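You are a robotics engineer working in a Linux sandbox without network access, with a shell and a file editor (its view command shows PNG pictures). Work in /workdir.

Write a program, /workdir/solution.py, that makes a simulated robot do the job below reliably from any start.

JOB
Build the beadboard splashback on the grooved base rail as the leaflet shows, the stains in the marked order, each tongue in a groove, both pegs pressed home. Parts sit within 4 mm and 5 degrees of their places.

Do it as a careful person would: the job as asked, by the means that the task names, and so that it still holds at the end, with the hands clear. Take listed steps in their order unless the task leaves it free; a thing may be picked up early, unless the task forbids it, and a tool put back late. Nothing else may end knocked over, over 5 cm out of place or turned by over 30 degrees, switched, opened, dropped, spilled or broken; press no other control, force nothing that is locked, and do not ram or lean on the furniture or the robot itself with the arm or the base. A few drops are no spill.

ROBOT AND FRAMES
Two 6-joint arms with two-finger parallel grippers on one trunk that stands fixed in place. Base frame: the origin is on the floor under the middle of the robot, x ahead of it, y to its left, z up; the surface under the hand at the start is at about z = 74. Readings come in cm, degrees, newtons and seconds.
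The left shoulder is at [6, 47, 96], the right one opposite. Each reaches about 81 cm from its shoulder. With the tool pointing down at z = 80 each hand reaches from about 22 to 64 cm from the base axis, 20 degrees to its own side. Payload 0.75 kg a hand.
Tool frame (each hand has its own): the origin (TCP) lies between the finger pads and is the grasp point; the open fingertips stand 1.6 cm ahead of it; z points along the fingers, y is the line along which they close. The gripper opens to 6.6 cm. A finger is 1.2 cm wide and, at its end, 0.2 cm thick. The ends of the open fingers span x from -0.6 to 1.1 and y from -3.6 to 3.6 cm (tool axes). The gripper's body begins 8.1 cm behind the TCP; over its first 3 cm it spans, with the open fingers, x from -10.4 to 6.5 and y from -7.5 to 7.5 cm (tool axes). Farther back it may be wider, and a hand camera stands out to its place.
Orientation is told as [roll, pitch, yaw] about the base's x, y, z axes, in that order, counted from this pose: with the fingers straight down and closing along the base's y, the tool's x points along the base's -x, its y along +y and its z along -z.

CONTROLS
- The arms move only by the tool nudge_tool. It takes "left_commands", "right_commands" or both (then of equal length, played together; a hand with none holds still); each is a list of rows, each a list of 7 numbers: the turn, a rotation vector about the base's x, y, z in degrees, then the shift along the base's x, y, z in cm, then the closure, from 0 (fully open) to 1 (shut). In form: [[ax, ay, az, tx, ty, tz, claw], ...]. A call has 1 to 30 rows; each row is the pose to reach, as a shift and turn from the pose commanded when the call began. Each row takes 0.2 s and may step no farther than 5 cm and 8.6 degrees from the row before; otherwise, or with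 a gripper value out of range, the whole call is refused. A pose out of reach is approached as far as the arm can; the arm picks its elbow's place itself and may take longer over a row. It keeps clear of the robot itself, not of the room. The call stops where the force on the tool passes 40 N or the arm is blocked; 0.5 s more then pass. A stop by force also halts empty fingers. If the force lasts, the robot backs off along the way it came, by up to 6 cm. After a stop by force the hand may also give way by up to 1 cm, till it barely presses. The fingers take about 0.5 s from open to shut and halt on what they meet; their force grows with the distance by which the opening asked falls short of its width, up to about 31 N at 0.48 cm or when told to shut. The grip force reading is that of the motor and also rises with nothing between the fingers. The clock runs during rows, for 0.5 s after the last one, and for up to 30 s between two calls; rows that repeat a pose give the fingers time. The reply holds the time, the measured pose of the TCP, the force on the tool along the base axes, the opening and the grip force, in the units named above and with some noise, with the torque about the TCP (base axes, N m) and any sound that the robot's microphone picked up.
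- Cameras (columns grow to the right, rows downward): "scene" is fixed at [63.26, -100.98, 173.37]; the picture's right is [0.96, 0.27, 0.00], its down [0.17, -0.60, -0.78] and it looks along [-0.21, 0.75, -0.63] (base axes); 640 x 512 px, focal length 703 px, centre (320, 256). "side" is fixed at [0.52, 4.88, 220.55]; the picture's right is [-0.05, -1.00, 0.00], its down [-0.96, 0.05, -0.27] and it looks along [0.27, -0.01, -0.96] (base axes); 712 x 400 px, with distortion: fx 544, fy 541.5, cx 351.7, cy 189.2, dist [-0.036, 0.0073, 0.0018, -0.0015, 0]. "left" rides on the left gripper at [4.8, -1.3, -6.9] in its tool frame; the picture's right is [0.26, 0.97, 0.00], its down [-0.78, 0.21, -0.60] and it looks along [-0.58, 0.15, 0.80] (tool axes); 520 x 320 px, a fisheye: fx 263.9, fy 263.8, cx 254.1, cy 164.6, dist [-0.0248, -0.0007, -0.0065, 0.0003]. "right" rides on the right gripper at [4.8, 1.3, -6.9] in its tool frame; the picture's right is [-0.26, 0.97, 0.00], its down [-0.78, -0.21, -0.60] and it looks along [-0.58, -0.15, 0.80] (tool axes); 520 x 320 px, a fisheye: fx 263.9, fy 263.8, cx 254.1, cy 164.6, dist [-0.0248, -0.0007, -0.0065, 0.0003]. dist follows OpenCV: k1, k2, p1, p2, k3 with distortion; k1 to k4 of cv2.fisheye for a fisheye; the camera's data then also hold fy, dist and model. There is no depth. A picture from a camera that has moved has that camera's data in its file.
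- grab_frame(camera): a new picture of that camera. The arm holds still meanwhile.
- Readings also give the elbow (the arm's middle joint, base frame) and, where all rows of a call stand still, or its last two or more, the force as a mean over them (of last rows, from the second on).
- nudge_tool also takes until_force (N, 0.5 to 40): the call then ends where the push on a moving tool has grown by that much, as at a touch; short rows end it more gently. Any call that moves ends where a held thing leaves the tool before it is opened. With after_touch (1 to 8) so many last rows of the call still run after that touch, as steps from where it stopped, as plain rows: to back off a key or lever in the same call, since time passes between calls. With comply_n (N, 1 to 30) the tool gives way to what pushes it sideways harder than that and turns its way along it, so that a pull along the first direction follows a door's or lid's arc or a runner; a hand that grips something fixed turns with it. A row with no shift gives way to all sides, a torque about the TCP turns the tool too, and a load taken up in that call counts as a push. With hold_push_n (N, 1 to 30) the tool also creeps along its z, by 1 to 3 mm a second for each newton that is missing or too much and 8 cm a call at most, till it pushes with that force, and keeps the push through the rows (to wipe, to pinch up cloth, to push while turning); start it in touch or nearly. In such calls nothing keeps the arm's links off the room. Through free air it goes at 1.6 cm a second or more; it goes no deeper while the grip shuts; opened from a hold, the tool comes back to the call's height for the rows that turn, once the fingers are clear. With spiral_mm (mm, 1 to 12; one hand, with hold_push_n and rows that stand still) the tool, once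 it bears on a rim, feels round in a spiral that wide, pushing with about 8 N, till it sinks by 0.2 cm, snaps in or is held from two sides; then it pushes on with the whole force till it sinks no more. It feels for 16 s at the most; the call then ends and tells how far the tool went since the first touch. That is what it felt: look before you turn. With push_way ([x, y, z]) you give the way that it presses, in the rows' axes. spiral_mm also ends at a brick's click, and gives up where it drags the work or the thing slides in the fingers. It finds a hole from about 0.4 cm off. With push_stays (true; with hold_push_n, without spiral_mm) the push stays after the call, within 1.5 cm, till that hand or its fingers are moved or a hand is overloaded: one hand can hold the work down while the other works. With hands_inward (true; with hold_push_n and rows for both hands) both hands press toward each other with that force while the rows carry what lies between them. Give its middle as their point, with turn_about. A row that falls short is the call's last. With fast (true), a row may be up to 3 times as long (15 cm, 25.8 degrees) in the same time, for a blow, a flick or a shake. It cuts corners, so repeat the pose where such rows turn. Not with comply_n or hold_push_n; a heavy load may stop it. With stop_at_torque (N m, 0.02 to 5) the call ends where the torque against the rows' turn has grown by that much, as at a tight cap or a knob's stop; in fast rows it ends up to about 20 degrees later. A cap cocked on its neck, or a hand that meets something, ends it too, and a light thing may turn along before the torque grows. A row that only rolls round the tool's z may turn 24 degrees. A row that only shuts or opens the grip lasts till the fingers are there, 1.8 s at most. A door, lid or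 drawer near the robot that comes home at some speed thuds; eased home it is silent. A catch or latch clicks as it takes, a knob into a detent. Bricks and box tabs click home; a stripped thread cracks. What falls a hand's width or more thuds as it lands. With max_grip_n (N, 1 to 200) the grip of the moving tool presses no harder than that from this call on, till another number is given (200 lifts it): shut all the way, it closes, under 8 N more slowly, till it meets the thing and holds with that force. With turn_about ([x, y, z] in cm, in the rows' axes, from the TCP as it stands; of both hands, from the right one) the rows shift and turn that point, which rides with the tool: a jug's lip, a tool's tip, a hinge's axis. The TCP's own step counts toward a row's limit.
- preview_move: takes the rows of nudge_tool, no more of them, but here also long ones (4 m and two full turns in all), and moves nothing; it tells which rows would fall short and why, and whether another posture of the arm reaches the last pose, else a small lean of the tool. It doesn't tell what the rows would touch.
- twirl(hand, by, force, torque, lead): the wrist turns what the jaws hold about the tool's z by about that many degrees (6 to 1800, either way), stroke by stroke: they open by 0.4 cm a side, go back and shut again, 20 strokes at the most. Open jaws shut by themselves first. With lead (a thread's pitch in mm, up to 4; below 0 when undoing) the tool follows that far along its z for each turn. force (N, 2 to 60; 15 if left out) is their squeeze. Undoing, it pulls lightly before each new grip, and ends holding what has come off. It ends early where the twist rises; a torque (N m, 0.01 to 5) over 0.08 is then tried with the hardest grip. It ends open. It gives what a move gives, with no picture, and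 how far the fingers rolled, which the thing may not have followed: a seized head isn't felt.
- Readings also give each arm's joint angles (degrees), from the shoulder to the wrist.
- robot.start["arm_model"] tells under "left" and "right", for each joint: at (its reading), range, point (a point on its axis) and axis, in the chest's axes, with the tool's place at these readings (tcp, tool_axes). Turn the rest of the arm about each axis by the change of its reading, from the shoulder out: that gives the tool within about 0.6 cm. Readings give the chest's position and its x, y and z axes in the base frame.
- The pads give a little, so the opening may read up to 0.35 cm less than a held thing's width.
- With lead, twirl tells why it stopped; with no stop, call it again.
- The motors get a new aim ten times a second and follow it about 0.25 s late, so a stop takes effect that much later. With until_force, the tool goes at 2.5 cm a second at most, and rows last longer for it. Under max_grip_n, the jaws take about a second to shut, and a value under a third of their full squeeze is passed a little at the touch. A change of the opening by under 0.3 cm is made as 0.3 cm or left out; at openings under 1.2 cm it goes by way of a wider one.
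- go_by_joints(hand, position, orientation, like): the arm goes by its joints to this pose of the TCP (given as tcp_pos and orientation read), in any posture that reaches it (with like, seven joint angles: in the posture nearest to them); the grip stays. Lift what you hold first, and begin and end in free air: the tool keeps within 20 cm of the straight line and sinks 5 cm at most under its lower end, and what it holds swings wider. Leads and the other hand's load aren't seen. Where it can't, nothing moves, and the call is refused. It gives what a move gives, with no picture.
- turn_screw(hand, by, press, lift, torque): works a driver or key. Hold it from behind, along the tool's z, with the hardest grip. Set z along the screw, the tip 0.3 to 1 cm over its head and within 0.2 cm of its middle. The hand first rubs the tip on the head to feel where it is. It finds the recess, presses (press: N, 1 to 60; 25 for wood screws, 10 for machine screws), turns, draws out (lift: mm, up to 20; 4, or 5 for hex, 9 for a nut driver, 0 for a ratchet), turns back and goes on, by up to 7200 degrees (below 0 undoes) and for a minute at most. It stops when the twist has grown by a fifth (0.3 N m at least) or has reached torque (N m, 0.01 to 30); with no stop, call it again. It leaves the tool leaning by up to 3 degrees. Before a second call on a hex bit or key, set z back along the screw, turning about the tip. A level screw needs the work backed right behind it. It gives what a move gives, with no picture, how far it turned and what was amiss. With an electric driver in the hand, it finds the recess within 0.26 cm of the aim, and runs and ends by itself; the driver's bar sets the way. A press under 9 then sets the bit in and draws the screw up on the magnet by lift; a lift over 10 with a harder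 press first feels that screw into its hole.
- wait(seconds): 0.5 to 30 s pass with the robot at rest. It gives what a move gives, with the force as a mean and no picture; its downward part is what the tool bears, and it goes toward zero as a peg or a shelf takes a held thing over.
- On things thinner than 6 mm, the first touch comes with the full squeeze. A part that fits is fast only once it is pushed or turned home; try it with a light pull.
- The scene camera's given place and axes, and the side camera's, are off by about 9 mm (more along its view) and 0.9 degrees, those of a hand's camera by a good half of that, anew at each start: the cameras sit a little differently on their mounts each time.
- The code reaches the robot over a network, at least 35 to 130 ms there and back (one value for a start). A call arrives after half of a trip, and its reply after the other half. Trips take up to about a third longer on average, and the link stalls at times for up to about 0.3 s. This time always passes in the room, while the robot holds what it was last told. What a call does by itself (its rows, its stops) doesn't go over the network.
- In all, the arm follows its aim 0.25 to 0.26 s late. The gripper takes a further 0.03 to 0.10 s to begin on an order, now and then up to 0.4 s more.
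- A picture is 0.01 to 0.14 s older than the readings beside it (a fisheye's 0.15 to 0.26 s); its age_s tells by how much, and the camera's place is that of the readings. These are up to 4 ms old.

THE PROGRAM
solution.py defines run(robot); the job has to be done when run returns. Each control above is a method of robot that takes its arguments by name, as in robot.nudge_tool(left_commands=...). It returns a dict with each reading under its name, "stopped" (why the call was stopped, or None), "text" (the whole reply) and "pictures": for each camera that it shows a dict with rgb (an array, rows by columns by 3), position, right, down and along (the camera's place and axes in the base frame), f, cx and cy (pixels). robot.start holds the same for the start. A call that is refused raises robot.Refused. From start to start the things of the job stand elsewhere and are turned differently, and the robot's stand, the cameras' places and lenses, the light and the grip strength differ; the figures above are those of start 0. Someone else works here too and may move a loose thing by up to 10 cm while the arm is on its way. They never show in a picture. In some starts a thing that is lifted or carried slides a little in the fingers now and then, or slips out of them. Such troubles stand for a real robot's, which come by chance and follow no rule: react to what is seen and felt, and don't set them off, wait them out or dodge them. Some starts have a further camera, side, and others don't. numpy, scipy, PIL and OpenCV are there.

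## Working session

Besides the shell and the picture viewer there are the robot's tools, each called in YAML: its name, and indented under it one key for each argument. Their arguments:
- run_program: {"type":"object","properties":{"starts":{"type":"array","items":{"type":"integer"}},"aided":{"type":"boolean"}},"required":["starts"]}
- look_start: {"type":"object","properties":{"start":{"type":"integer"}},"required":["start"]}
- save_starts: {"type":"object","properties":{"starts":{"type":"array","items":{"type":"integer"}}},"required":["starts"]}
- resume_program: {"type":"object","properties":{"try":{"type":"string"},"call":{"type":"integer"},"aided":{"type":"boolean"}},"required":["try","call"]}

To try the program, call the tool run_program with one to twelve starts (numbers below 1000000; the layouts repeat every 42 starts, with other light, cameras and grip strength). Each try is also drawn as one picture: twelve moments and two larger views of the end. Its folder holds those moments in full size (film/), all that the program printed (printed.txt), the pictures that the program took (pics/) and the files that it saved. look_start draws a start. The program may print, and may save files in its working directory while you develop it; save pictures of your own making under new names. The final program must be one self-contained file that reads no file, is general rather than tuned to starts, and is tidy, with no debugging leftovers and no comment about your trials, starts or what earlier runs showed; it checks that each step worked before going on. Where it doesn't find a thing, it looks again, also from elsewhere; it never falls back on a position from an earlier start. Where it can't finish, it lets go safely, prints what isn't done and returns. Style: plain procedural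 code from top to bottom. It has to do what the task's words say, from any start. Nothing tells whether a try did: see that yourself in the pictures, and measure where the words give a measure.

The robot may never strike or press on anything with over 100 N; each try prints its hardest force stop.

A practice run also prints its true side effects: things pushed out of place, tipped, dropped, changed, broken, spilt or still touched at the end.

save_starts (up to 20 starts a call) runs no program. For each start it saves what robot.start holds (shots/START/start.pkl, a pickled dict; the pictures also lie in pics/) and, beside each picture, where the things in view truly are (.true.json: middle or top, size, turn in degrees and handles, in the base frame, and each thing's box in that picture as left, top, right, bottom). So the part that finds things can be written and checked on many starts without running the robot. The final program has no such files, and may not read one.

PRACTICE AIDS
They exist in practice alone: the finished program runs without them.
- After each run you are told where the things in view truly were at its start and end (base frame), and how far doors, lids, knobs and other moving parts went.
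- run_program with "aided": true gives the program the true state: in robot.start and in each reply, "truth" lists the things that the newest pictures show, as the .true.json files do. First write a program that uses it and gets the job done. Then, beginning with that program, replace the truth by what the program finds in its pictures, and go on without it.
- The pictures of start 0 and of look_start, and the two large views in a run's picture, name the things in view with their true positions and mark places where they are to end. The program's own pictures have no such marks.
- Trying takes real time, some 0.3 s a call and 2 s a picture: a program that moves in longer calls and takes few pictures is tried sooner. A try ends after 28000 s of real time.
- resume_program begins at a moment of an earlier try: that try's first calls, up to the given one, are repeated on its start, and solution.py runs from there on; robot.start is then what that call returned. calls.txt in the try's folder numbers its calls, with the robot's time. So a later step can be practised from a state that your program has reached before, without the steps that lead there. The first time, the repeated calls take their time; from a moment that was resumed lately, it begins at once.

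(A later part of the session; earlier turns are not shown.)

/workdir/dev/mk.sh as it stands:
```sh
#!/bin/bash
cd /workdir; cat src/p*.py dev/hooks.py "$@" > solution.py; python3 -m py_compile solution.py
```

```bash
cd /workdir; ls; cat dev/x.py; ls runs/037_start253 | head -50; wc -l src/*.py
```

```text
__pycache__
dev
pics
runs
shots
solution.py
src
start0
v
RES='/workdir/runs/037_start253/s20.pkl'
def REST():
    take_in(state.robot.start)
    for a in state.arms:
        a.aim=a.joints; a.slack=np.zeros(6); a.command=a.joints+lag(a,a.joints,a.slack); a.opening=a.width
    peg=things_of('peg')[0]; peg.where='lost'; peg.T=in_panel(-24,0,19.1)
    for peg in things_of('peg'): attempt(set_peg,peg)
    for a in state.arms: rest(a)
calls.txt
f001.jpg
f002.jpg
f003.jpg
f004.jpg
f005.jpg
f006.jpg
f007.jpg
f008.jpg
f009.jpg
f010.jpg
f011.jpg
f012.jpg
f013.jpg
f014.jpg
f015.jpg
f016.jpg
f017.jpg
f018.jpg
f019.jpg
f020.jpg
f021.jpg
f022.jpg
f023.jpg
f024.jpg
f025.jpg
f026.jpg
f027.jpg
f028.jpg
f029.jpg
f030.jpg
f031.jpg
f032.jpg
f033.jpg
f034.jpg
f035.jpg
f036.jpg
f037.jpg
f038.jpg
f039.jpg
f040.jpg
f041.jpg
f042.jpg
f043.jpg
f044.jpg
f045.jpg
f046.jpg
f047.jpg
f048.jpg
f049.jpg
    85 src/p1_geometry.py
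    95 src/p2_arms.py
    99 src/p3_things.py
   227 src/p4_vision.py
   154 src/p5_calib.py
   240 src/p6_motion.py
   137 src/p7_look.py
   286 src/p8_find.py
   200 src/p9_plan.py
   193 src/pa_handle.py
   614 src/pb_fit.py
   223 src/pc_main.py
  2553 total
```

```bash
cd /workdir; sed -i 's/s20.pkl/s19.pkl/' dev/x.py; ls runs/037_start253/*.pkl | tail -5; dev/mk.sh dev/full.py dev/res.py dev/x.py; cat dev/res.py; tail -5 runs/037_start253/calls.txt
```

```text
runs/037_start253/s16.pkl
runs/037_start253/s17.pkl
runs/037_start253/s18.pkl
runs/037_start253/s19.pkl
runs/037_start253/search209.pkl
def run(robot):
    load_state(RES,robot); t0=time.process_time()
    for t in state.things: t.shape=SHAPES[t.kind]; t.stayed=getattr(t,'stayed',False)
    for a in state.arms: a.failed_at=getattr(a,'failed_at',[])
    try: REST()
    except (GiveUp,Setback) as e: print('gave up',e)
    say(panel_truth()); print(str(getattr(DEV,'bad',[]))[:500])
1138 2823.0 s nudge_tool
1139 2823.5 s grab_frame
1140 2829.8 s nudge_tool
1141 2830.3 s grab_frame
1142 2836.1 s nudge_tool
```

resume_program:
  try: "037_start253"
  call: 874

```text
start 253: the program ran to its end; ended at 2503 s after 149 calls; force stops 0; side effects: none; picture: runs/039_start253/film.png
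truly, at the start (base frame, cm): bare pine board middle [51.6, 38.1, 82.5], turned -90.0 degrees; honey pine board middle [34.8, -30.5, 82.5], turned -90.0 degrees; bare pine board middle [57.2, -30.5, 82.5], turned -90.0 degrees; honey pine board middle [34.8, 40.5, 82.5], turned -90.0 degrees; walnut pine board middle [46.0, 40.5, 82.5], turned -90.0 degrees; walnut pine board middle [51.6, -32.9, 82.5], turned -90.0 degrees; honey pine board middle [40.4, -32.9, 82.5], turned -90.0 degrees; bare pine board middle [40.4, 38.1, 82.5], turned -90.0 degrees; honey pine board middle [57.2, 40.5, 82.5], turned -90.0 degrees; bare pine board middle [46.0, -30.5, 82.5], turned -90.0 degrees; tongued post middle [39.2, 7.1, 75.3], turned -177.0 degrees; grooved post middle [33.7, -13.1, 75.3], turned -14.0 degrees; cap rail middle [47.5, 1.6, 75.1], turned -87.0 degrees; locking peg middle [59.0, 0.4, 74.8], turned 84.0 degrees; locking peg middle [36.3, 25.4, 74.8], turned -135.0 degrees
truly, at the end (base frame, cm): bare pine board middle [54.5, 14.9, 84.6], turned -90.0 degrees; honey pine board middle [54.5, 10.5, 84.6], turned -90.0 degrees; bare pine board middle [54.5, -15.9, 84.6], turned -90.0 degrees; honey pine board middle [54.5, 19.3, 84.6], turned -90.0 degrees; walnut pine board middle [54.5, 6.1, 84.6], turned -90.0 degrees; walnut pine board middle [54.5, 1.7, 84.6], turned -90.0 degrees; honey pine board middle [54.5, -2.7, 84.6], turned -90.0 degrees; bare pine board middle [54.5, 23.7, 84.6], turned -90.0 degrees; honey pine board middle [54.5, -11.5, 84.6], turned -90.0 degrees; bare pine board middle [54.5, -7.1, 84.6], turned -90.0 degrees; tongued post middle [54.5, 27.7, 83.8], turned -90.0 degrees; grooved post middle [54.5, -19.9, 83.8], turned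 -90.0 degrees; cap rail middle [54.5, 4.0, 92.7], turned -90.0 degrees; locking peg middle [54.5, -19.9, 93.1], turned 114.0 degrees; locking peg middle [54.5, 28.0, 93.1], turned 133.0 degrees
[]
```

```bash
cd /workdir; cat src/p1*.py src/p2*.py src/p3*.py
```

```text
"""Builds the beadboard splashback with two arms. Lengths are in cm, angles in radians."""
import time
from types import SimpleNamespace as Record

import cv2
import numpy as np
from numpy.linalg import inv, norm
from scipy.optimize import linear_sum_assignment
from scipy.spatial.transform import Rotation

DEG = np.pi / 180
TABLE = 74.0
UP = np.array([0.0, 0.0, 1.0])

state = Record()


class GiveUp(Exception):
    """Raised with the reason why the job cannot be finished."""


# ---------------------------------------------------------------- poses

def pose(turn=None, at=(0, 0, 0)):
    T = np.eye(4)
    T[:3, 3] = at
    if turn is not None:
        T[:3, :3] = turn
    return T


def shift(x=0.0, y=0.0, z=0.0):
    return pose(at=(x, y, z))


def spin(axis, angle):
    """Turn about a coordinate axis; takes an array of angles too."""
    angle = np.asarray(angle, float)
    T = np.broadcast_to(np.eye(4), angle.shape + (4, 4)).copy()
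    i, j = (axis + 1) % 3, (axis + 2) % 3
    T[..., i, i] = T[..., j, j] = np.cos(angle)
    T[..., j, i] = np.sin(angle)
    T[..., i, j] = -T[..., j, i]
    return T


def twist(v):
    """Pose from a shift and a rotation vector."""
    return pose(Rotation.from_rotvec(v[3:]).as_matrix(), v[:3])


def untwist(T):
    return np.r_[T[:3, 3], Rotation.from_matrix(T[:3, :3]).as_rotvec()]


def gap(A, B):
    """Shift and rotation vector from pose B to pose A, in the base's axes."""
    return np.r_[A[:3, 3] - B[:3, 3], Rotation.from_matrix(A[:3, :3] @ B[:3, :3].T).as_rotvec()]


def nudged(T, v):
    """Pose T shifted and turned about its own origin, in the base's axes."""
    return pose(Rotation.from_rotvec(v[3:]).as_matrix() @ T[:3, :3], T[:3, 3] + v[:3])


def apply(T, points):
    return np.asarray(points, float) @ np.swapaxes(T[..., :3, :3], -1, -2) + (
        T[:3, 3] if T.ndim == 2 else T[..., None, :3, 3])


def unit(v):
    return v / (norm(v, axis=-1, keepdims=True) + 1e-12)


def grid(*axes):
    return np.stack(np.meshgrid(*axes, indexing="ij"), -1).reshape(-1, len(axes)).astype(float)


def between(A, B, step=1.0, turn=4 * DEG):
    """Poses on the straight line from A to B, both included."""
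    v = gap(B, A)
    n = int(max(1, np.ceil(norm(v[:3]) / step), np.ceil(norm(v[3:]) / turn)))
    return np.array([nudged(A, v * k / n) for k in range(n + 1)])


# ---------------------------------------------------------------- arms

REAL_JOINTS = [0, 1, 3, 4, 5, 6]
JOINT_LOW = np.array([-120, -70, 24, -160, 14, -168]) * DEG
JOINT_HIGH = np.array([120, 68, 165, 160, 118, 168]) * DEG
SAG = np.array([0, -0.15, -0.17, -0.55, -0.45, 0])
FRICTION = np.array([0.25, 0.2, 0.45, 0.12, 0.12, 0.28])
STIFFNESS = np.array([43, 265, 227, 78, 37, 10.4]) * 100
OPENING = 6.6


def make_arm(start, name):
    model = start["arm_model"][name]
    points = np.array(model["point"]) + start["chest position"]
    side = 1 if name == "left" else -1
    upper, outward = points[3] - points[1], unit((points[5] - points[1]) * (1, 1, 0))
    arm = Record(name=name, side=side, shoulder=points[1], signs=np.array([-side, 1, 1, -side, 1, -side]),
                 upper=norm(upper), fore=norm(points[5] - points[3]),
                 crank=np.arctan2(upper @ outward, upper[2]) - model["at"][1] * DEG,
                 hand=norm(np.add(model["tcp"], start["chest position"]) - points[5]),
                 opening=OPENING, held=None, grip=None, slack=np.zeros(6), failed_at=[])
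    take_reading(arm, start)
    arm.aim, arm.command = arm.joints, arm.joints + lag(arm, arm.joints, arm.slack)
    return arm


def take_reading(arm, reply):
    turn = Rotation.from_euler("xyz", reply[arm.name + "_orientation"], degrees=True).as_matrix()
    rough = np.array(reply[arm.name + "_joint angles"])[REAL_JOINTS] * DEG * arm.signs
    tool = pose(turn @ np.diag([-1.0, 1.0, -1.0]), reply[arm.name + "_tcp_pos"])
    J = jacobian(arm, rough)
    weights = np.r_[1, 1, 1, 20, 20, 20][:, None] ** 2
    arm.joints = rough + np.linalg.solve(J.T @ (weights * J) + 20 * np.eye(6),
                                         J.T @ (weights[:, 0] * gap(tool, links(arm, rough)[-1])))
    arm.width = reply[arm.name + "_width"]
    arm.wrench = np.r_[reply[arm.name + "_contact_force"], np.multiply(reply[arm.name + "_moment"], 100)]


def links(arm, u):
    """Frames at the six joints and the tool, for joint angles u (an array of them too)."""
    waist = shift(*arm.shoulder) @ spin(2, u[..., 0])
    upper = waist @ spin(1, u[..., 1])
    fore = upper @ shift(arm.upper * np.sin(arm.crank), 0, arm.upper * np.cos(arm.crank)) @ spin(1, u[..., 2])
    roll = fore @ shift(z=arm.fore) @ spin(2, u[..., 3])
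    wrist = roll @ spin(1, u[..., 4])
    flange = wrist @ spin(2, u[..., 5])
    return waist, upper, fore, roll, wrist, flange, flange @ shift(z=arm.hand)


def jacobian(arm, u):
    frames = links(arm, u)
    axes = np.stack([F[..., :3, k] for F, k in zip(frames, (2, 1, 1, 2, 1, 2))], -2)
    origins = np.stack([F[..., :3, 3] for F in frames[:6]], -2)
    return np.swapaxes(np.concatenate([np.cross(axes, frames[6][..., None, :3, 3] - origins), axes], -1), -1, -2)


def joints_for(arm, T):
    """Joint angles that put the tool at T (an array of poses too); NaN where there are none."""
    w = T[..., :3, 3] - arm.hand * T[..., :3, 2] - arm.shoulder
    cosine = ((w ** 2).sum(-1) - arm.upper ** 2 - arm.fore ** 2) / (2 * arm.upper * arm.fore)
    bend = np.arccos(np.where(abs(cosine) < 1, cosine, np.nan))
    waist = np.arctan2(w[..., 1], w[..., 0])
    lift = (np.arctan2(norm(w[..., :2], axis=-1), w[..., 2]) - arm.crank
            - np.arctan2(arm.fore * np.sin(bend), arm.upper + arm.fore * np.cos(bend)))
    elbow = bend + arm.crank
    W = np.swapaxes(spin(2, waist) @ spin(1, lift + elbow), -1, -2) @ T
    return np.stack([waist, lift, elbow, np.arctan2(W[..., 1, 2], W[..., 0, 2]),
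                     np.arccos(np.clip(W[..., 2, 2], -1, 1)), np.arctan2(W[..., 2, 1], -W[..., 2, 0])], -1)


def strain(u):
    """Near zero in the middle of the joints' ranges, growing toward their ends, infinite beyond them."""
    spare = np.nan_to_num(np.minimum(u - JOINT_LOW, JOINT_HIGH - u), nan=-1)
    return np.where(spare.min(-1) > 0, np.exp(-abs(spare) / (10 * DEG)).sum(-1), np.inf)


def gravity_torque(arm, u, load=0.0):
    """Torque of the arm's weight about each joint, in N m."""
    frames = links(arm, u)
    masses = ((1, (2, 0, 20), 0.8), (2, (0, 0, 17), 0.73), (4, (0, 0, 4), 0.12),
              (5, (-1.5, 0, 10), 0.65), (6, (0, 0, 0), load))
    torque = np.zeros(u.shape)
    for link, centre, mass in masses:
        at = frames[link][..., :3, :3] @ np.array(centre, float) + frames[link][..., :3, 3]
        for j, k in list(enumerate((2, 1, 1, 2, 1, 2)))[:link + 1]:
            torque[..., j] -= 0.0981 * mass * np.cross(frames[j][..., :3, k], at - frames[j][..., :3, 3])[..., 2]
    return torque


def lag(arm, u, slack):
    """How far the command must lead the joints; slack (-1 to 1) tells which way each joint last moved."""
    torque = gravity_torque(arm, u)
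    return (SAG * torque + slack * (FRICTION + [0, 0.075, 0, 0, 0, 0] * abs(torque))) * DEG


# ---------------------------------------------------------------- things
# The panel's frame: origin under the middle of the rail, x the way the panel grows (left to right),
# y away from the robot, z up. A part's own frame lies like the panel's when the part is in its place.

RAIL_TOP = 4.3
SLOT_FLOOR = 2.6
CAP_TOP = 19.8
POST_X = 23.9
POST_Z = 9.75
PITCH = 4.4
BOARD_COUNT = 10
UPRIGHTS = ("board", "tongued post", "grooved post")
RACK_SLOTS = [(x + 2.4 * (i % 2), -19.7 + 5.6 * i) for x in (-36.5, 34.5) for i in range(5)]


def rectangle(x0, x1, y0, y1):
    return [(x0, y0), (x1, y0), (x1, y1), (x0, y1)]


def circle(radius):
    return [(radius * np.cos(a), radius * np.sin(a)) for a in np.arange(16) * np.pi / 8]


def make_shape(prisms, boxes, spacing=0.35):
    """Samples along the edges of upright prisms (point, direction, two face normals), and solid boxes.

    A prism is its profile, its lowest and highest z, and the size of its lower end as a share of the profile's.
    """
    samples = []
    for profile, low, high, taper in prisms:
        bottom, top = (np.c_[size * np.array(profile), np.full(len(profile), z)] for size, z in ((taper, low), (1, high)))
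        sides = np.roll(top, -1, 0) - top
        normals = unit(np.cross(sides, top - bottom))
        for k, side in enumerate(sides):
            edges = [(bottom[k], taper * side, normals[k], -UP), (top[k], side, normals[k], UP)]
            if np.cross(sides[k - 1], side)[2] > 0:
                edges.append((bottom[k], top[k] - bottom[k], normals[k - 1], normals[k]))
            for start, run, first, second in edges:
                n = max(1, round(norm(run) / spacing))
                samples += [(start + run * (i + 0.5) / n, run / n, first, second) for i in range(n)]
    boxes = np.array(boxes, float).reshape(-1, 3, 2).transpose(0, 2, 1)
    skin = [grid(*[np.linspace(a, b, 2 + int((b - a) / 1.1)) for a, b in box.T]) for box in boxes]
    return Record(samples=np.array(samples), boxes=boxes, skin=np.concatenate(skin))


def block_shape(boxes, spacing=0.35):
    return make_shape([(rectangle(*b[:4]), b[4], b[5], 1) for b in boxes], boxes, spacing)


POST_BOXES = [(-1.8, 1.8, -1.3, 1.3, -5.35, 7.85), (-1.22, 1.22, -0.55, 0.55, -8.85, -5.35),
              (-1.2, 1.2, -0.6, 0.6, 7.85, 8.85)]
BOARD_HALF = [(-1.9, -0.24), (-2.4, -0.24), (-2.4, -0.6), (1.5, -0.6), (1.95, -0.38), (1.95, -0.2), (2.4, -0.19)]
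SHAPES = {
    "fixture": block_shape([(-26.5, 26.5, -2.2, 2.2, 0, RAIL_TOP), (-39.9, -30.7, -21.7, 4.7, 0, 3),
                            (31.1, 40.3, -21.7, 4.7, 0, 3), (-4.2, 4.2, -22.4, -19.6, 0, 2.8)], 0.6),
    "board": make_shape([(BOARD_HALF + [(x, -y) for x, y in BOARD_HALF[::-1]], -8, 8, 1)],
                        [(-2.4, 1.6, -0.6, 0.6, -8, 8), (1.6, 2.4, -0.19, 0.19, -8, 8)]),
    "tongued post": block_shape(POST_BOXES + [(1.8, 2.2, -0.19, 0.19, -5.35, 7.85)]),
    "grooved post": block_shape(POST_BOXES),
    "cap": block_shape([(-26.5, 26.5, -1.8, 1.8, -1.1, 1.1)], 0.5),
    "leaflet": block_shape([(-21, 21, 0, 0.4, 0, 30.4)], 0.8),
    "panel": block_shape([(-26.5, 26.5, -1.8, 1.8, 0, CAP_TOP)], 5),
    "peg": make_shape([(circle(0.8), 0.7, 1.9, 1), (circle(0.28), -1.7, 0.7, 1), (circle(0.28), -1.9, -1.7, 0.6)],
                      [(-0.56, 0.56, -0.56, 0.56, 0.7, 1.9), (-0.19, 0.19, -0.19, 0.19, -1.85, 0.7)], 0.15),
}


def add_thing(kind, T, where):
    """Enters a thing in the picture of the world; where is "fixed", "rack", "table", "hand", "panel" or "lost"."""
    thing = Record(kind=kind, shape=SHAPES[kind], T=T, where=where, stain=None, stayed=False, has_fallen=False)
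    state.things.append(thing)
    return thing


def obstacles(*but):
    return [thing for thing in state.things if thing.where != "lost" and not any(thing is exempt for exempt in but)]


def lost_things():
    return [thing for thing in state.things if thing.where == "lost"]


def things_of(kind):
    return [thing for thing in state.things if thing.kind == kind]


def in_panel(x, y=0.0, z=0.0):
    return state.fixture.T @ shift(x, y, z)


def free_slots():
    slots = [in_panel(x, y, 8.5) for x, y in RACK_SLOTS]
    return [T for T in slots if not any(t.where == "rack" and norm((t.T - T)[:3, 3]) < 2 for t in state.things)]


def board_x(index):
    return 1.8 - POST_X + 2.4 + PITCH * index
```

```bash
cd /workdir; cat src/p4*.py src/p5*.py
```

```text
# ---------------------------------------------------------------- pictures

def project(lens, points):
    """Pixels of points given in the camera's frame."""
    x, y, z = points[..., 0], points[..., 1], points[..., 2]
    k = lens.get("dist")
    if lens.get("model") == "fisheye":
        radius = np.hypot(x, y) + 1e-9
        angle = np.minimum(np.arctan2(radius, z), 1.5)
        scale = angle * np.polyval([*k[3::-1], 1], angle ** 2) / radius
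        x, y = x * scale, y * scale
    else:
        x, y = x / np.maximum(z, 1), y / np.maximum(z, 1)
        if k is not None:
            r2 = np.minimum(x * x + y * y, 2)
            scale = np.polyval([k[4], k[1], k[0], 1], r2)
            x, y = (x * scale + 2 * k[2] * x * y + k[3] * (r2 + 2 * x * x),
                    y * scale + 2 * k[3] * x * y + k[2] * (r2 + 2 * y * y))
    return np.stack([lens["f"] * x + lens["cx"], lens.get("fy", lens["f"]) * y + lens["cy"]], -1)


def pixels(shot, points):
    return project(shot.lens, (points - shot.T[:3, 3]) @ shot.T[:3, :3])


def sample(image, uv):
    """Bilinear values of a picture at pixels uv; zero outside it."""
    flat = uv.reshape(-1, 2).astype(np.float32)
    padded = np.pad(flat, ((0, 512 - len(flat) % 512), (0, 0))).reshape(-1, 512, 2)
    values = cv2.remap(image, padded, None, cv2.INTER_LINEAR).reshape((-1,) + image.shape[2:])
    return values[:len(flat)].reshape(uv.shape[:-1] + image.shape[2:])


def grey_gains(rgb):
    """Channel gains that make the picture's commonest tint, that of the table, neutral."""
    small = cv2.resize(rgb.astype(np.float32), None, fx=0.25, fy=0.25, interpolation=cv2.INTER_AREA).reshape(-1, 3)
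    small = small[(small.min(1) > 35) & (small.max(1) < 170)]
    tints = np.log(small[:, [0, 2]] / small[:, [1]])
    centre = np.zeros(2)
    for width in (0.12, 0.08, 0.05, 0.04, 0.03, 0.03):
        weights = np.exp(-((tints - centre) ** 2).sum(1) / (2 * width ** 2)) + 1e-9
        centre = weights @ tints / weights.sum()
    return np.exp([-centre[0], 0, -centre[1]]).astype(np.float32)


def camera_pose(picture):
    turn = Rotation.from_matrix(np.array([picture["right"], picture["down"], picture["along"]]).T)
    return pose(turn.as_matrix(), picture["position"])


def make_shot(picture, gains):
    """A picture with its camera's pose, colour features, and how much each pixel looks like wood."""
    rgb = picture["rgb"].astype(np.float32) * gains
    soft = cv2.GaussianBlur(rgb, (0, 0), 1.0)
    warmth = (soft[..., 0] - soft[..., 2]) / (soft.sum(2) + 40)
    mix = np.array([[1 / 3, 1 / 3, 1 / 3], [1.5, 0, -1.5], [-0.5, 1, -0.5]], np.float32)
    sharp = np.zeros(warmth.shape, np.uint8)
    sharp[3:-3, 3:-3] = 1
    if picture.get("model") == "fisheye":
        rows, columns = np.indices(warmth.shape)
        sharp[np.hypot(columns - picture["cx"], rows - picture["cy"]) > 0.96 * picture["f"]] = 0
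    shot = Record(lens={k: v for k, v in picture.items() if k != "rgb"}, T=camera_pose(picture), rgb=soft, sharp=sharp,
                  features=cv2.GaussianBlur(rgb, (0, 0), 0.6) @ mix.T, wood=np.clip((warmth - 0.02) / 0.05, 0, 1))
    sort_pixels(shot, np.zeros(warmth.shape, bool))
    return shot


def sort_pixels(shot, robot):
    """Finds the table's brightness, how unlike the table each pixel is, and which pixels can be used.

    Those that may show the robot cannot; for edges, only those are left out that are as dark and grey as it is.
    """
    grey = shot.rgb.mean(2)
    shot.usable = shot.sharp * ~robot
    spots = apply(state.fixture.T, grid(np.arange(-30, 30.1), np.arange(-22, 12.1), [0]))
    uv = pixels(shot, spots[in_view(shot, spots)])
    greys = sample(grey, uv)[sample(shot.wood, uv) < 0.2]
    shot.level = level = np.percentile(greys, 60) if len(greys) > 25 else 110.0
    bright = (grey - min(1.4 * level, 0.55 * level + 115)) / min(0.3 * level, 0.3 * (255 - level))
    shot.solid = np.maximum(shot.wood, np.clip(bright, 0, 1)).astype(np.float32)
    dull = (robot & (shot.wood < 0.5) & (grey < 0.9 * level)).astype(np.uint8)
    shot.for_edges = shot.sharp * (cv2.dilate(cv2.erode(dull, np.ones((3, 3), np.uint8)), np.ones((7, 7), np.uint8)) == 0)


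def solids(things):
    """All boxes of these things: inverse poses, centres, half sizes."""
    boxes = [(inv(t.T), box.mean(0), (box[1] - box[0]) / 2) for t in things for box in t.shape.boxes]
    return [np.array(column) for column in zip(*boxes)]


def first_hit(origin, rays, things):
    """How far along each ray (in lengths of the ray) the first of the things is met; infinite if none."""
    if not things:
        return np.full(len(rays), np.inf)
    inverses, centres, halves = solids(things)
    start = (inverses[:, :3, :3] @ origin + inverses[:, :3, 3] - centres)[..., None]
    way = inverses[:, :3, :3] @ rays.T + 1e-9
    middle, half = -start / way, halves[..., None] / abs(way)
    near, far = (middle - half).max(1), (middle + half).min(1)
    return np.where((near < far) & (near > 0), near, np.inf).min(0)


def in_view(shot, points, for_edges=False):
    usable = sample(shot.for_edges if for_edges else shot.usable, pixels(shot, points))
    return (usable > 0) & ((points - shot.T[:3, 3]) @ shot.T[:3, 2] > 1)


def outline(shot, thing):
    """The visible points of a thing's outline: place, pixel, outward normal, whether the table is behind, weight."""
    eye = shot.T[:3, 3]
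    S = thing.shape.samples @ thing.T[:3, :3].T
    S[:, 0] += thing.T[:3, 3]
    facing = np.einsum("nij,nj->ni", S[:, 2:], eye - S[:, 0]) > 0
    S = S[facing[:, 0] != facing[:, 1]]
    S = S[in_view(shot, S[:, 0], for_edges=True)]
    points, runs = S[:, 0], S[:, 1]
    outward = unit(np.cross(runs, points - eye))
    outward *= np.sign((outward * (S[:, 2] + S[:, 3])).sum(1))[:, None]
    uv = pixels(shot, points)
    along = (pixels(shot, points + 0.1 * runs) - uv) * 10
    normals = unit(along[:, ::-1] * [1, -1])
    normals *= np.sign(((pixels(shot, points + 0.05 * outward) - uv) * normals).sum(1))[:, None]
    distance = norm(points - eye, axis=1)
    others = obstacles(thing) + [thing]
    clear = first_hit(eye, points + 0.07 * unit(S[:, 2] + S[:, 3]) - eye, others) > 1 - 0.02 / distance
    clear &= norm(along, axis=1) * distance / shot.lens["f"] > 0.15 * norm(runs, axis=1)
    beside = points + outward * (2.5 * distance / shot.lens["f"])[:, None] - eye
    clear &= np.isinf(first_hit(eye, beside, [thing])) | (thing.kind == "fixture")
    ground = apply(inv(state.fixture.T), eye + beside * ((TABLE - eye[2]) / np.minimum(beside[:, 2], -1e-6))[:, None])
    plain = np.isinf(first_hit(eye, beside, others)) & (abs(ground[:, 0]) < 48) & (abs(ground[:, 1] + 2) < 24)
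    weights = np.minimum(norm(along, axis=1) / 4, 1)
    return points[clear], uv[clear], normals[clear], plain[clear], weights[clear]


def edge_profiles(shot, uv, normals, plain, offsets):
    """Along each normal: the picture's gradient, and how much it looks like a thing's outline (0 to 1)."""
    line = uv[:, None] + offsets[None, :, None] * normals[:, None]
    across, along = normals[:, None], normals[:, None, ::-1] * [1, -1]
    change = sum(sample(shot.features, line - across / 2 + k * along) -
                 sample(shot.features, line + across / 2 + k * along) for k in (-0.8, 0.8)) / 2
    gradient = norm(change, axis=2)
    solid, wood = (np.clip(1.6 * (sample(image, line - 2.5 * across) - sample(image, line + 2.5 * across)), 0, 1)
                   for image in (shot.solid, shot.wood))
    likeness = gradient ** 2 / (gradient ** 2 + 50) * np.where(plain[:, None], solid, 0.3 + 0.5 * wood)
    return gradient, likeness * sample(shot.for_edges, line)


def edge_rows(shot, points, uv, normals, centre):
    """How far each outline point moves along its normal, in pixels, for a small shift and turn about centre."""
    slope = np.stack([((pixels(shot, points + 0.01 * e) - uv) * normals).sum(1) / 0.01 for e in np.eye(3)], 1)
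    return np.c_[slope, np.cross(points - centre, slope)]


def best_guess(rows, likeness, weights, offsets, mean, covariance):
    """The shift and turn, drawn about mean, that lays the outline best on the edges."""
    random = np.random.default_rng(len(rows))
    step = offsets[1] - offsets[0]
    centre, spread, stiffness = mean, covariance, inv(covariance)
    for _ in range(7):
        blur = max(1.0, 0.25 * np.sqrt(np.mean(((rows @ spread) * rows).sum(1))))
        table = cv2.GaussianBlur(likeness.astype(np.float32), (0, 0), blur / step, sigmaY=0.01,
                                 borderType=cv2.BORDER_CONSTANT) * (weights * blur)[:, None]
        guesses = centre + random.normal(size=(700, 6)) @ np.linalg.cholesky(spread).T
        columns = np.clip(np.rint((guesses @ rows.T - offsets[0]) / step), 0, len(offsets) - 1).astype(int)
        scores = table[np.arange(len(rows)), columns].sum(1)
        scores -= 0.004 * weights.sum() * (((guesses - mean) @ stiffness) * (guesses - mean)).sum(1)
        best = guesses[np.argsort(-scores)[:35]]
        centre, spread = best.mean(0), 0.9 * np.cov(best.T) + 0.1 * spread
    return centre


def fit_outline(shots, thing, mover, covariance):
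    """Moves mover (the thing, or the shot's camera) until the thing's outline lies on the pictures' edges.

    Returns the share of the outline that found an edge, how clear an outline it is, its length, and the normal equations.
    """
    sign = 1 if mover is thing else -1
    expected, stiffness = mover.T.copy(), inv(covariance)
    result = Record(share=0.0, clearness=0.0, length=0.0, H=np.zeros((6, 6)), g=np.zeros(6))
    for stage, reach in enumerate((None, None, 4.0, 2.5, 2.0)):
        seen = [(shot, *outline(shot, thing)) for shot in shots]
        seen = [entry for entry in seen if len(entry[1])]
        if sum(len(entry[1]) for entry in seen) < 8:
            return result
        rows = sign * np.concatenate([edge_rows(s, P, uv, n, mover.T[:3, 3]) for s, P, uv, n, _, _ in seen])
        weights = np.concatenate([entry[5] for entry in seen])
        if reach is None:
            spread = covariance * (1.0, 0.15)[stage]
            doubt = np.sqrt(np.mean(((rows @ spread) * rows).sum(1)))
            if doubt < 1.2:
                continue
            offsets = np.linspace(-1, 1, 81) * min(3.5 * doubt + 3, 70)
        else:
            offsets = np.arange(-reach - 0.5, reach + 0.6, 0.5)
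        profiles = [edge_profiles(s, uv, n, plain, offsets) for s, _, uv, n, plain, _ in seen]
        gradient, likeness = (np.concatenate(column) for column in zip(*profiles))
        if reach is None:
            mover.T = nudged(mover.T, best_guess(rows, likeness, weights, offsets, np.zeros(6), spread))
            continue
        peaks = (gradient[:, 1:-1] >= gradient[:, :-2]) & (gradient[:, 1:-1] > gradient[:, 2:])
        merit = peaks * likeness[:, 1:-1] * np.sqrt(gradient[:, 1:-1]) * np.exp(-(offsets[1:-1] / reach) ** 2)
        index, column = np.arange(len(rows)), merit.argmax(1) + 1
        before, peak, after = (gradient[index, column + k] for k in (-1, 0, 1))
        found = offsets[column] + np.clip(0.25 * (before - after) / np.minimum(before - 2 * peak + after, -1e-6), -1, 1)
        trust = likeness[index, column] * (merit.max(1) > 0)
        move, away = np.zeros(6), gap(mover.T, expected)
        for _ in range(5):
            misses = rows @ move - found
            pull = weights * trust / (1 + (misses / (0.3 * reach)) ** 2) ** 2 / 0.7 ** 2
            result.H = rows.T @ (rows * pull[:, None])
            move -= np.linalg.solve(result.H + stiffness, rows.T @ (pull * misses) + stiffness @ (away + move))
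        mover.T = nudged(mover.T, move)
        misses = rows @ move - found
        result.g = rows.T @ (pull * misses)
        result.length = weights.sum()
        result.clearness = weights @ likeness[:, len(offsets) // 2] / result.length
        near = abs(misses) < np.clip(0.1 * norm(rows[:, :3], axis=1), 1, 1.6)
        result.share = weights[near & (trust > 0.12)].sum() / result.length
    return result


def spread_of(T, shifts, turns):
    """Covariance in the base's axes from standard deviations (cm, degrees) along the axes of T."""
    axes = np.kron(np.eye(2), T[:3, :3])
    return axes @ np.diag(np.r_[shifts, np.multiply(turns, DEG)] ** 2) @ axes.T


# ---------------------------------------------------------------- where the hands truly are
# Each arm has a list of corrections, fitted to its camera's pictures of the rail and the racks:
# base (6), camera mount (6), and for each joint an offset, a give under gravity and two waves.

CORRECTION_DOUBT = np.r_[1.6, 1.6, 0.4, np.array([0.3, 0.3, 1.2]) * DEG, 0.35, 0.35, 0.6, np.full(3, 0.25 * DEG),
                         np.array([1, 1.5, 1.5, 2, 2, 2]) * DEG, np.array([0.01, 0.15, 0.15, 1, 1, 0.01]) * DEG,
                         np.full(12, 0.4 * DEG)]
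PICTURE_NOISE = np.diag(np.r_[np.full(3, 0.04), np.full(3, 0.09 * DEG)] ** 2)


def joint_errors(arm, u, corrections):
    offset, give, sine, cosine = corrections[12:].reshape(4, 6)
    return offset + give * gravity_torque(arm, u) + sine * np.sin(u) + cosine * np.cos(u)


def base_error(arm, corrections):
    return shift(*arm.shoulder) @ twist(corrections[:6]) @ shift(*-arm.shoulder)


def true_links(arm, u, corrections=None):
    corrections = arm.corrections if corrections is None else corrections
    base = base_error(arm, corrections)
    return [base @ frame for frame in links(arm, u + joint_errors(arm, u, corrections))]


def tool_pose(arm):
    return true_links(arm, arm.joints)[-1]


def camera_mount(arm, corrections=None):
    return arm.mount @ twist((arm.corrections if corrections is None else corrections)[6:12])


def solve(arm, T):
    """Joint readings at which the tool is truly at T."""
    goal = joints_for(arm, inv(base_error(arm, arm.corrections)) @ T)
    return goal - joint_errors(arm, goal - joint_errors(arm, goal, arm.corrections), arm.corrections)


def camera_slopes(arm, u):
    """Camera poses for an array of joint readings, and their change with each correction."""
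    def cameras(corrections):
        return true_links(arm, u, corrections)[-1] @ camera_mount(arm, corrections)

    now = cameras(arm.corrections)
    moved = np.stack([cameras(arm.corrections + 1e-5 * e) for e in np.eye(len(arm.corrections))], 1)
    turn = moved[..., :3, :3] @ np.swapaxes(now[:, None, :3, :3], -1, -2)
    slopes = np.concatenate([moved[..., :3, 3] - now[:, None, :3, 3], turn[..., [2, 0, 1], [1, 2, 0]]], -1)
    return now, np.swapaxes(slopes, 1, 2) / 1e-5


def calibrate(arm):
    """Fits the arm's corrections to all its sightings so far."""
    for _ in range(3 if len(arm.sightings) < 6 else 1):
        H = np.diag(CORRECTION_DOUBT ** -2.0)
        g = H @ arm.corrections
        H[6:12, 6:12] += arm.finger_fit.H
        g[6:12] += arm.finger_fit.H @ (arm.corrections[6:12] - arm.finger_fit.mount)
        poses, slopes = camera_slopes(arm, np.array([s.joints for s in arm.sightings]))
        for sighting, T, J in zip(arm.sightings, poses, slopes):
            miss = gap(T, sighting.T)
            weight = 1 if sighting is arm.sightings[-1] else 1 / (1 + miss @ sighting.H @ miss / 60)
            H += weight * J.T @ sighting.H @ J
            g += weight * J.T @ (sighting.H @ miss + sighting.g)
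        arm.covariance = inv(H)
        arm.corrections = arm.corrections - arm.covariance @ g


def register(arm, shot):
    """Finds the camera's true pose from the rail and the racks, and learns from it."""
    poses, slopes = camera_slopes(arm, shot.joints[None])
    shot.T = poses[0]
    fit = fit_outline([shot], state.fixture, shot, slopes[0] @ arm.covariance @ slopes[0].T + 2 * PICTURE_NOISE)
    arm.sightings = [sighting for sighting in arm.sightings if sighting.joints is not shot.joints]
    if fit.share < 0.45 or fit.length < 25:
        shot.T = poses[0]
        return
    soften = inv(np.eye(6) + fit.H @ PICTURE_NOISE)
    arm.sightings.append(Record(joints=shot.joints, T=shot.T, H=soften @ fit.H, g=soften @ fit.g))
    calibrate(arm)


FINGER_LINES = [((0.87, 0.24, 1.6), (1.7, 1.96, -2.5), np.linspace(0.06, 0.85, 24)),
                ((0.6, 0, 1.6), (-0.11, 0, 1.6), np.linspace(0.25, 0.75, 5)),
                ((-0.11, 0, 1.6), (-1.58, 0.41, -2.5), np.linspace(0.06, 0.95, 24))]


def fit_fingers(arm, shots):
    """Finds how the camera sits on the hand from the dark, open fingers in its pictures."""
    grey = np.mean([shot.features[..., 0] for shot in shots], 0)
    light = np.mean([np.log(shot.features[..., 0] + 25) for shot in shots], 0)
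    view = Record(lens=shots[0].lens, T=arm.mount)
    lines = np.array([(np.add(a, f * np.subtract(b, a)), np.subtract(b, a), (0.2, 0.65, -0.45))
                      for a, b, fractions in FINGER_LINES for f in fractions])
    lines[:, [0, 2], 1] += OPENING / 2
    points, runs, middles = np.concatenate([lines, lines * [1, -1, 1]]).transpose(1, 0, 2)

    def seen():
        uv = pixels(view, points)
        normals = unit((pixels(view, points + 0.01 * runs) - uv)[:, ::-1] * [1, -1])
        return uv, normals * np.sign(((uv - pixels(view, middles)) * normals).sum(1))[:, None]

    steps = np.arange(-1.3, 1.31, 0.1)
    guesses = grid(steps, steps, np.arange(-2, 2.1, 0.2))
    uv, normals = project(view.lens, apply(inv(view.T), points) - guesses[:, None]), seen()[1]
    soft = cv2.GaussianBlur(light, (0, 0), 1.2)
    inside, outside = sample(soft, uv - 2.5 * normals), sample(soft, uv + 2.5 * normals)
    scores = (np.clip(outside - inside, -0.3, 0.3) * (inside > 1) * (outside > 1)).sum(1)
    mount = np.r_[guesses[np.argmax(scores - 0.3 * (guesses ** 2).sum(1))], 0, 0, 0]
    stiffness = np.diag(CORRECTION_DOUBT[6:12] ** -2.0)
    for reach in (6, 4, 3, 2, 2, 2):
        view.T = arm.mount @ twist(mount)
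        uv, normals = seen()
        offsets = np.arange(-reach - 1, reach + 1.1, 0.5)
        line = uv[:, None] + offsets[None, :, None] * normals[:, None]
        rise, slope = (sample(im, line[:, 2:]) - sample(im, line[:, :-2]) for im in (light, grey))
        index, column = np.arange(len(uv)), rise[:, 1:-1].argmax(1) + 1
        before, peak, after = (slope[index, column + k] for k in (-1, 0, 1))
        found = offsets[column + 1] + np.clip(0.25 * (before - after) / np.minimum(before - 2 * peak + after, -1e-6), -1, 1)
        rows = -edge_rows(view, points, uv, normals, view.T[:3, 3]) @ np.kron(np.eye(2), view.T[:3, :3])
        pull = np.clip(rise[index, column] / 0.1, 0, 1) ** 2 * (uv[:, 1] < len(grey) - 8)
        pull = pull / (1 + (found / (0.4 * reach)) ** 2) ** 2
        H = rows.T @ (rows * pull[:, None])
        mount = mount + np.linalg.solve(H + stiffness, rows.T @ (pull * found) - stiffness @ mount)
    H = inv(np.eye(6) + H @ np.diag(np.r_[np.full(3, 0.04), np.full(3, 0.3 * DEG)] ** 2)) @ H
    return Record(mount=mount, H=H, share=np.mean(abs(found) < 1))


def begin_calibration(arm, picture):
    arm.gains = grey_gains(picture["rgb"])
    arm.mount = inv(links(arm, arm.joints)[-1]) @ camera_pose(picture)
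    arm.corrections = np.zeros(len(CORRECTION_DOUBT))
    arm.covariance = np.diag(CORRECTION_DOUBT ** 2)
    arm.finger_fit = Record(mount=np.zeros(6), H=np.zeros((6, 6)))
    arm.sightings = []


FINGER_SECTIONS = ((1.7, (-0.3, 0.95), (0, 0.3)), (-2.5, (-1.65, 1.8), (0, 2.05)),
                   (-3.6, (-2.3, 2.3), (-0.2, 3.6)), (-5.5, (-3.6, 2.8), (-0.2, 4.2)), (-8, (-6, 2), (-0.2, 5)))


def own_fingers(arm, shot):
    """Which pixels the hand's own fingers cover."""
    into_camera = inv(camera_mount(arm))
    covered = np.zeros_like(shot.usable)
    for side in (-1, 1):
        rings = [grid(xs, side * (arm.width / 2 + np.array(ys)), [z]) for z, xs, ys in FINGER_SECTIONS]
        for a, b in zip(rings, rings[1:]):
            corners = np.concatenate([a + (b - a) * f for f in (0, 0.33, 0.67, 1)])
            uv = project(shot.lens, apply(into_camera, corners)).round().astype(np.int32)
            cv2.fillConvexPoly(covered, cv2.convexHull(uv), 1)
    return cv2.dilate(covered, np.ones((7, 7), np.uint8)) > 0
```

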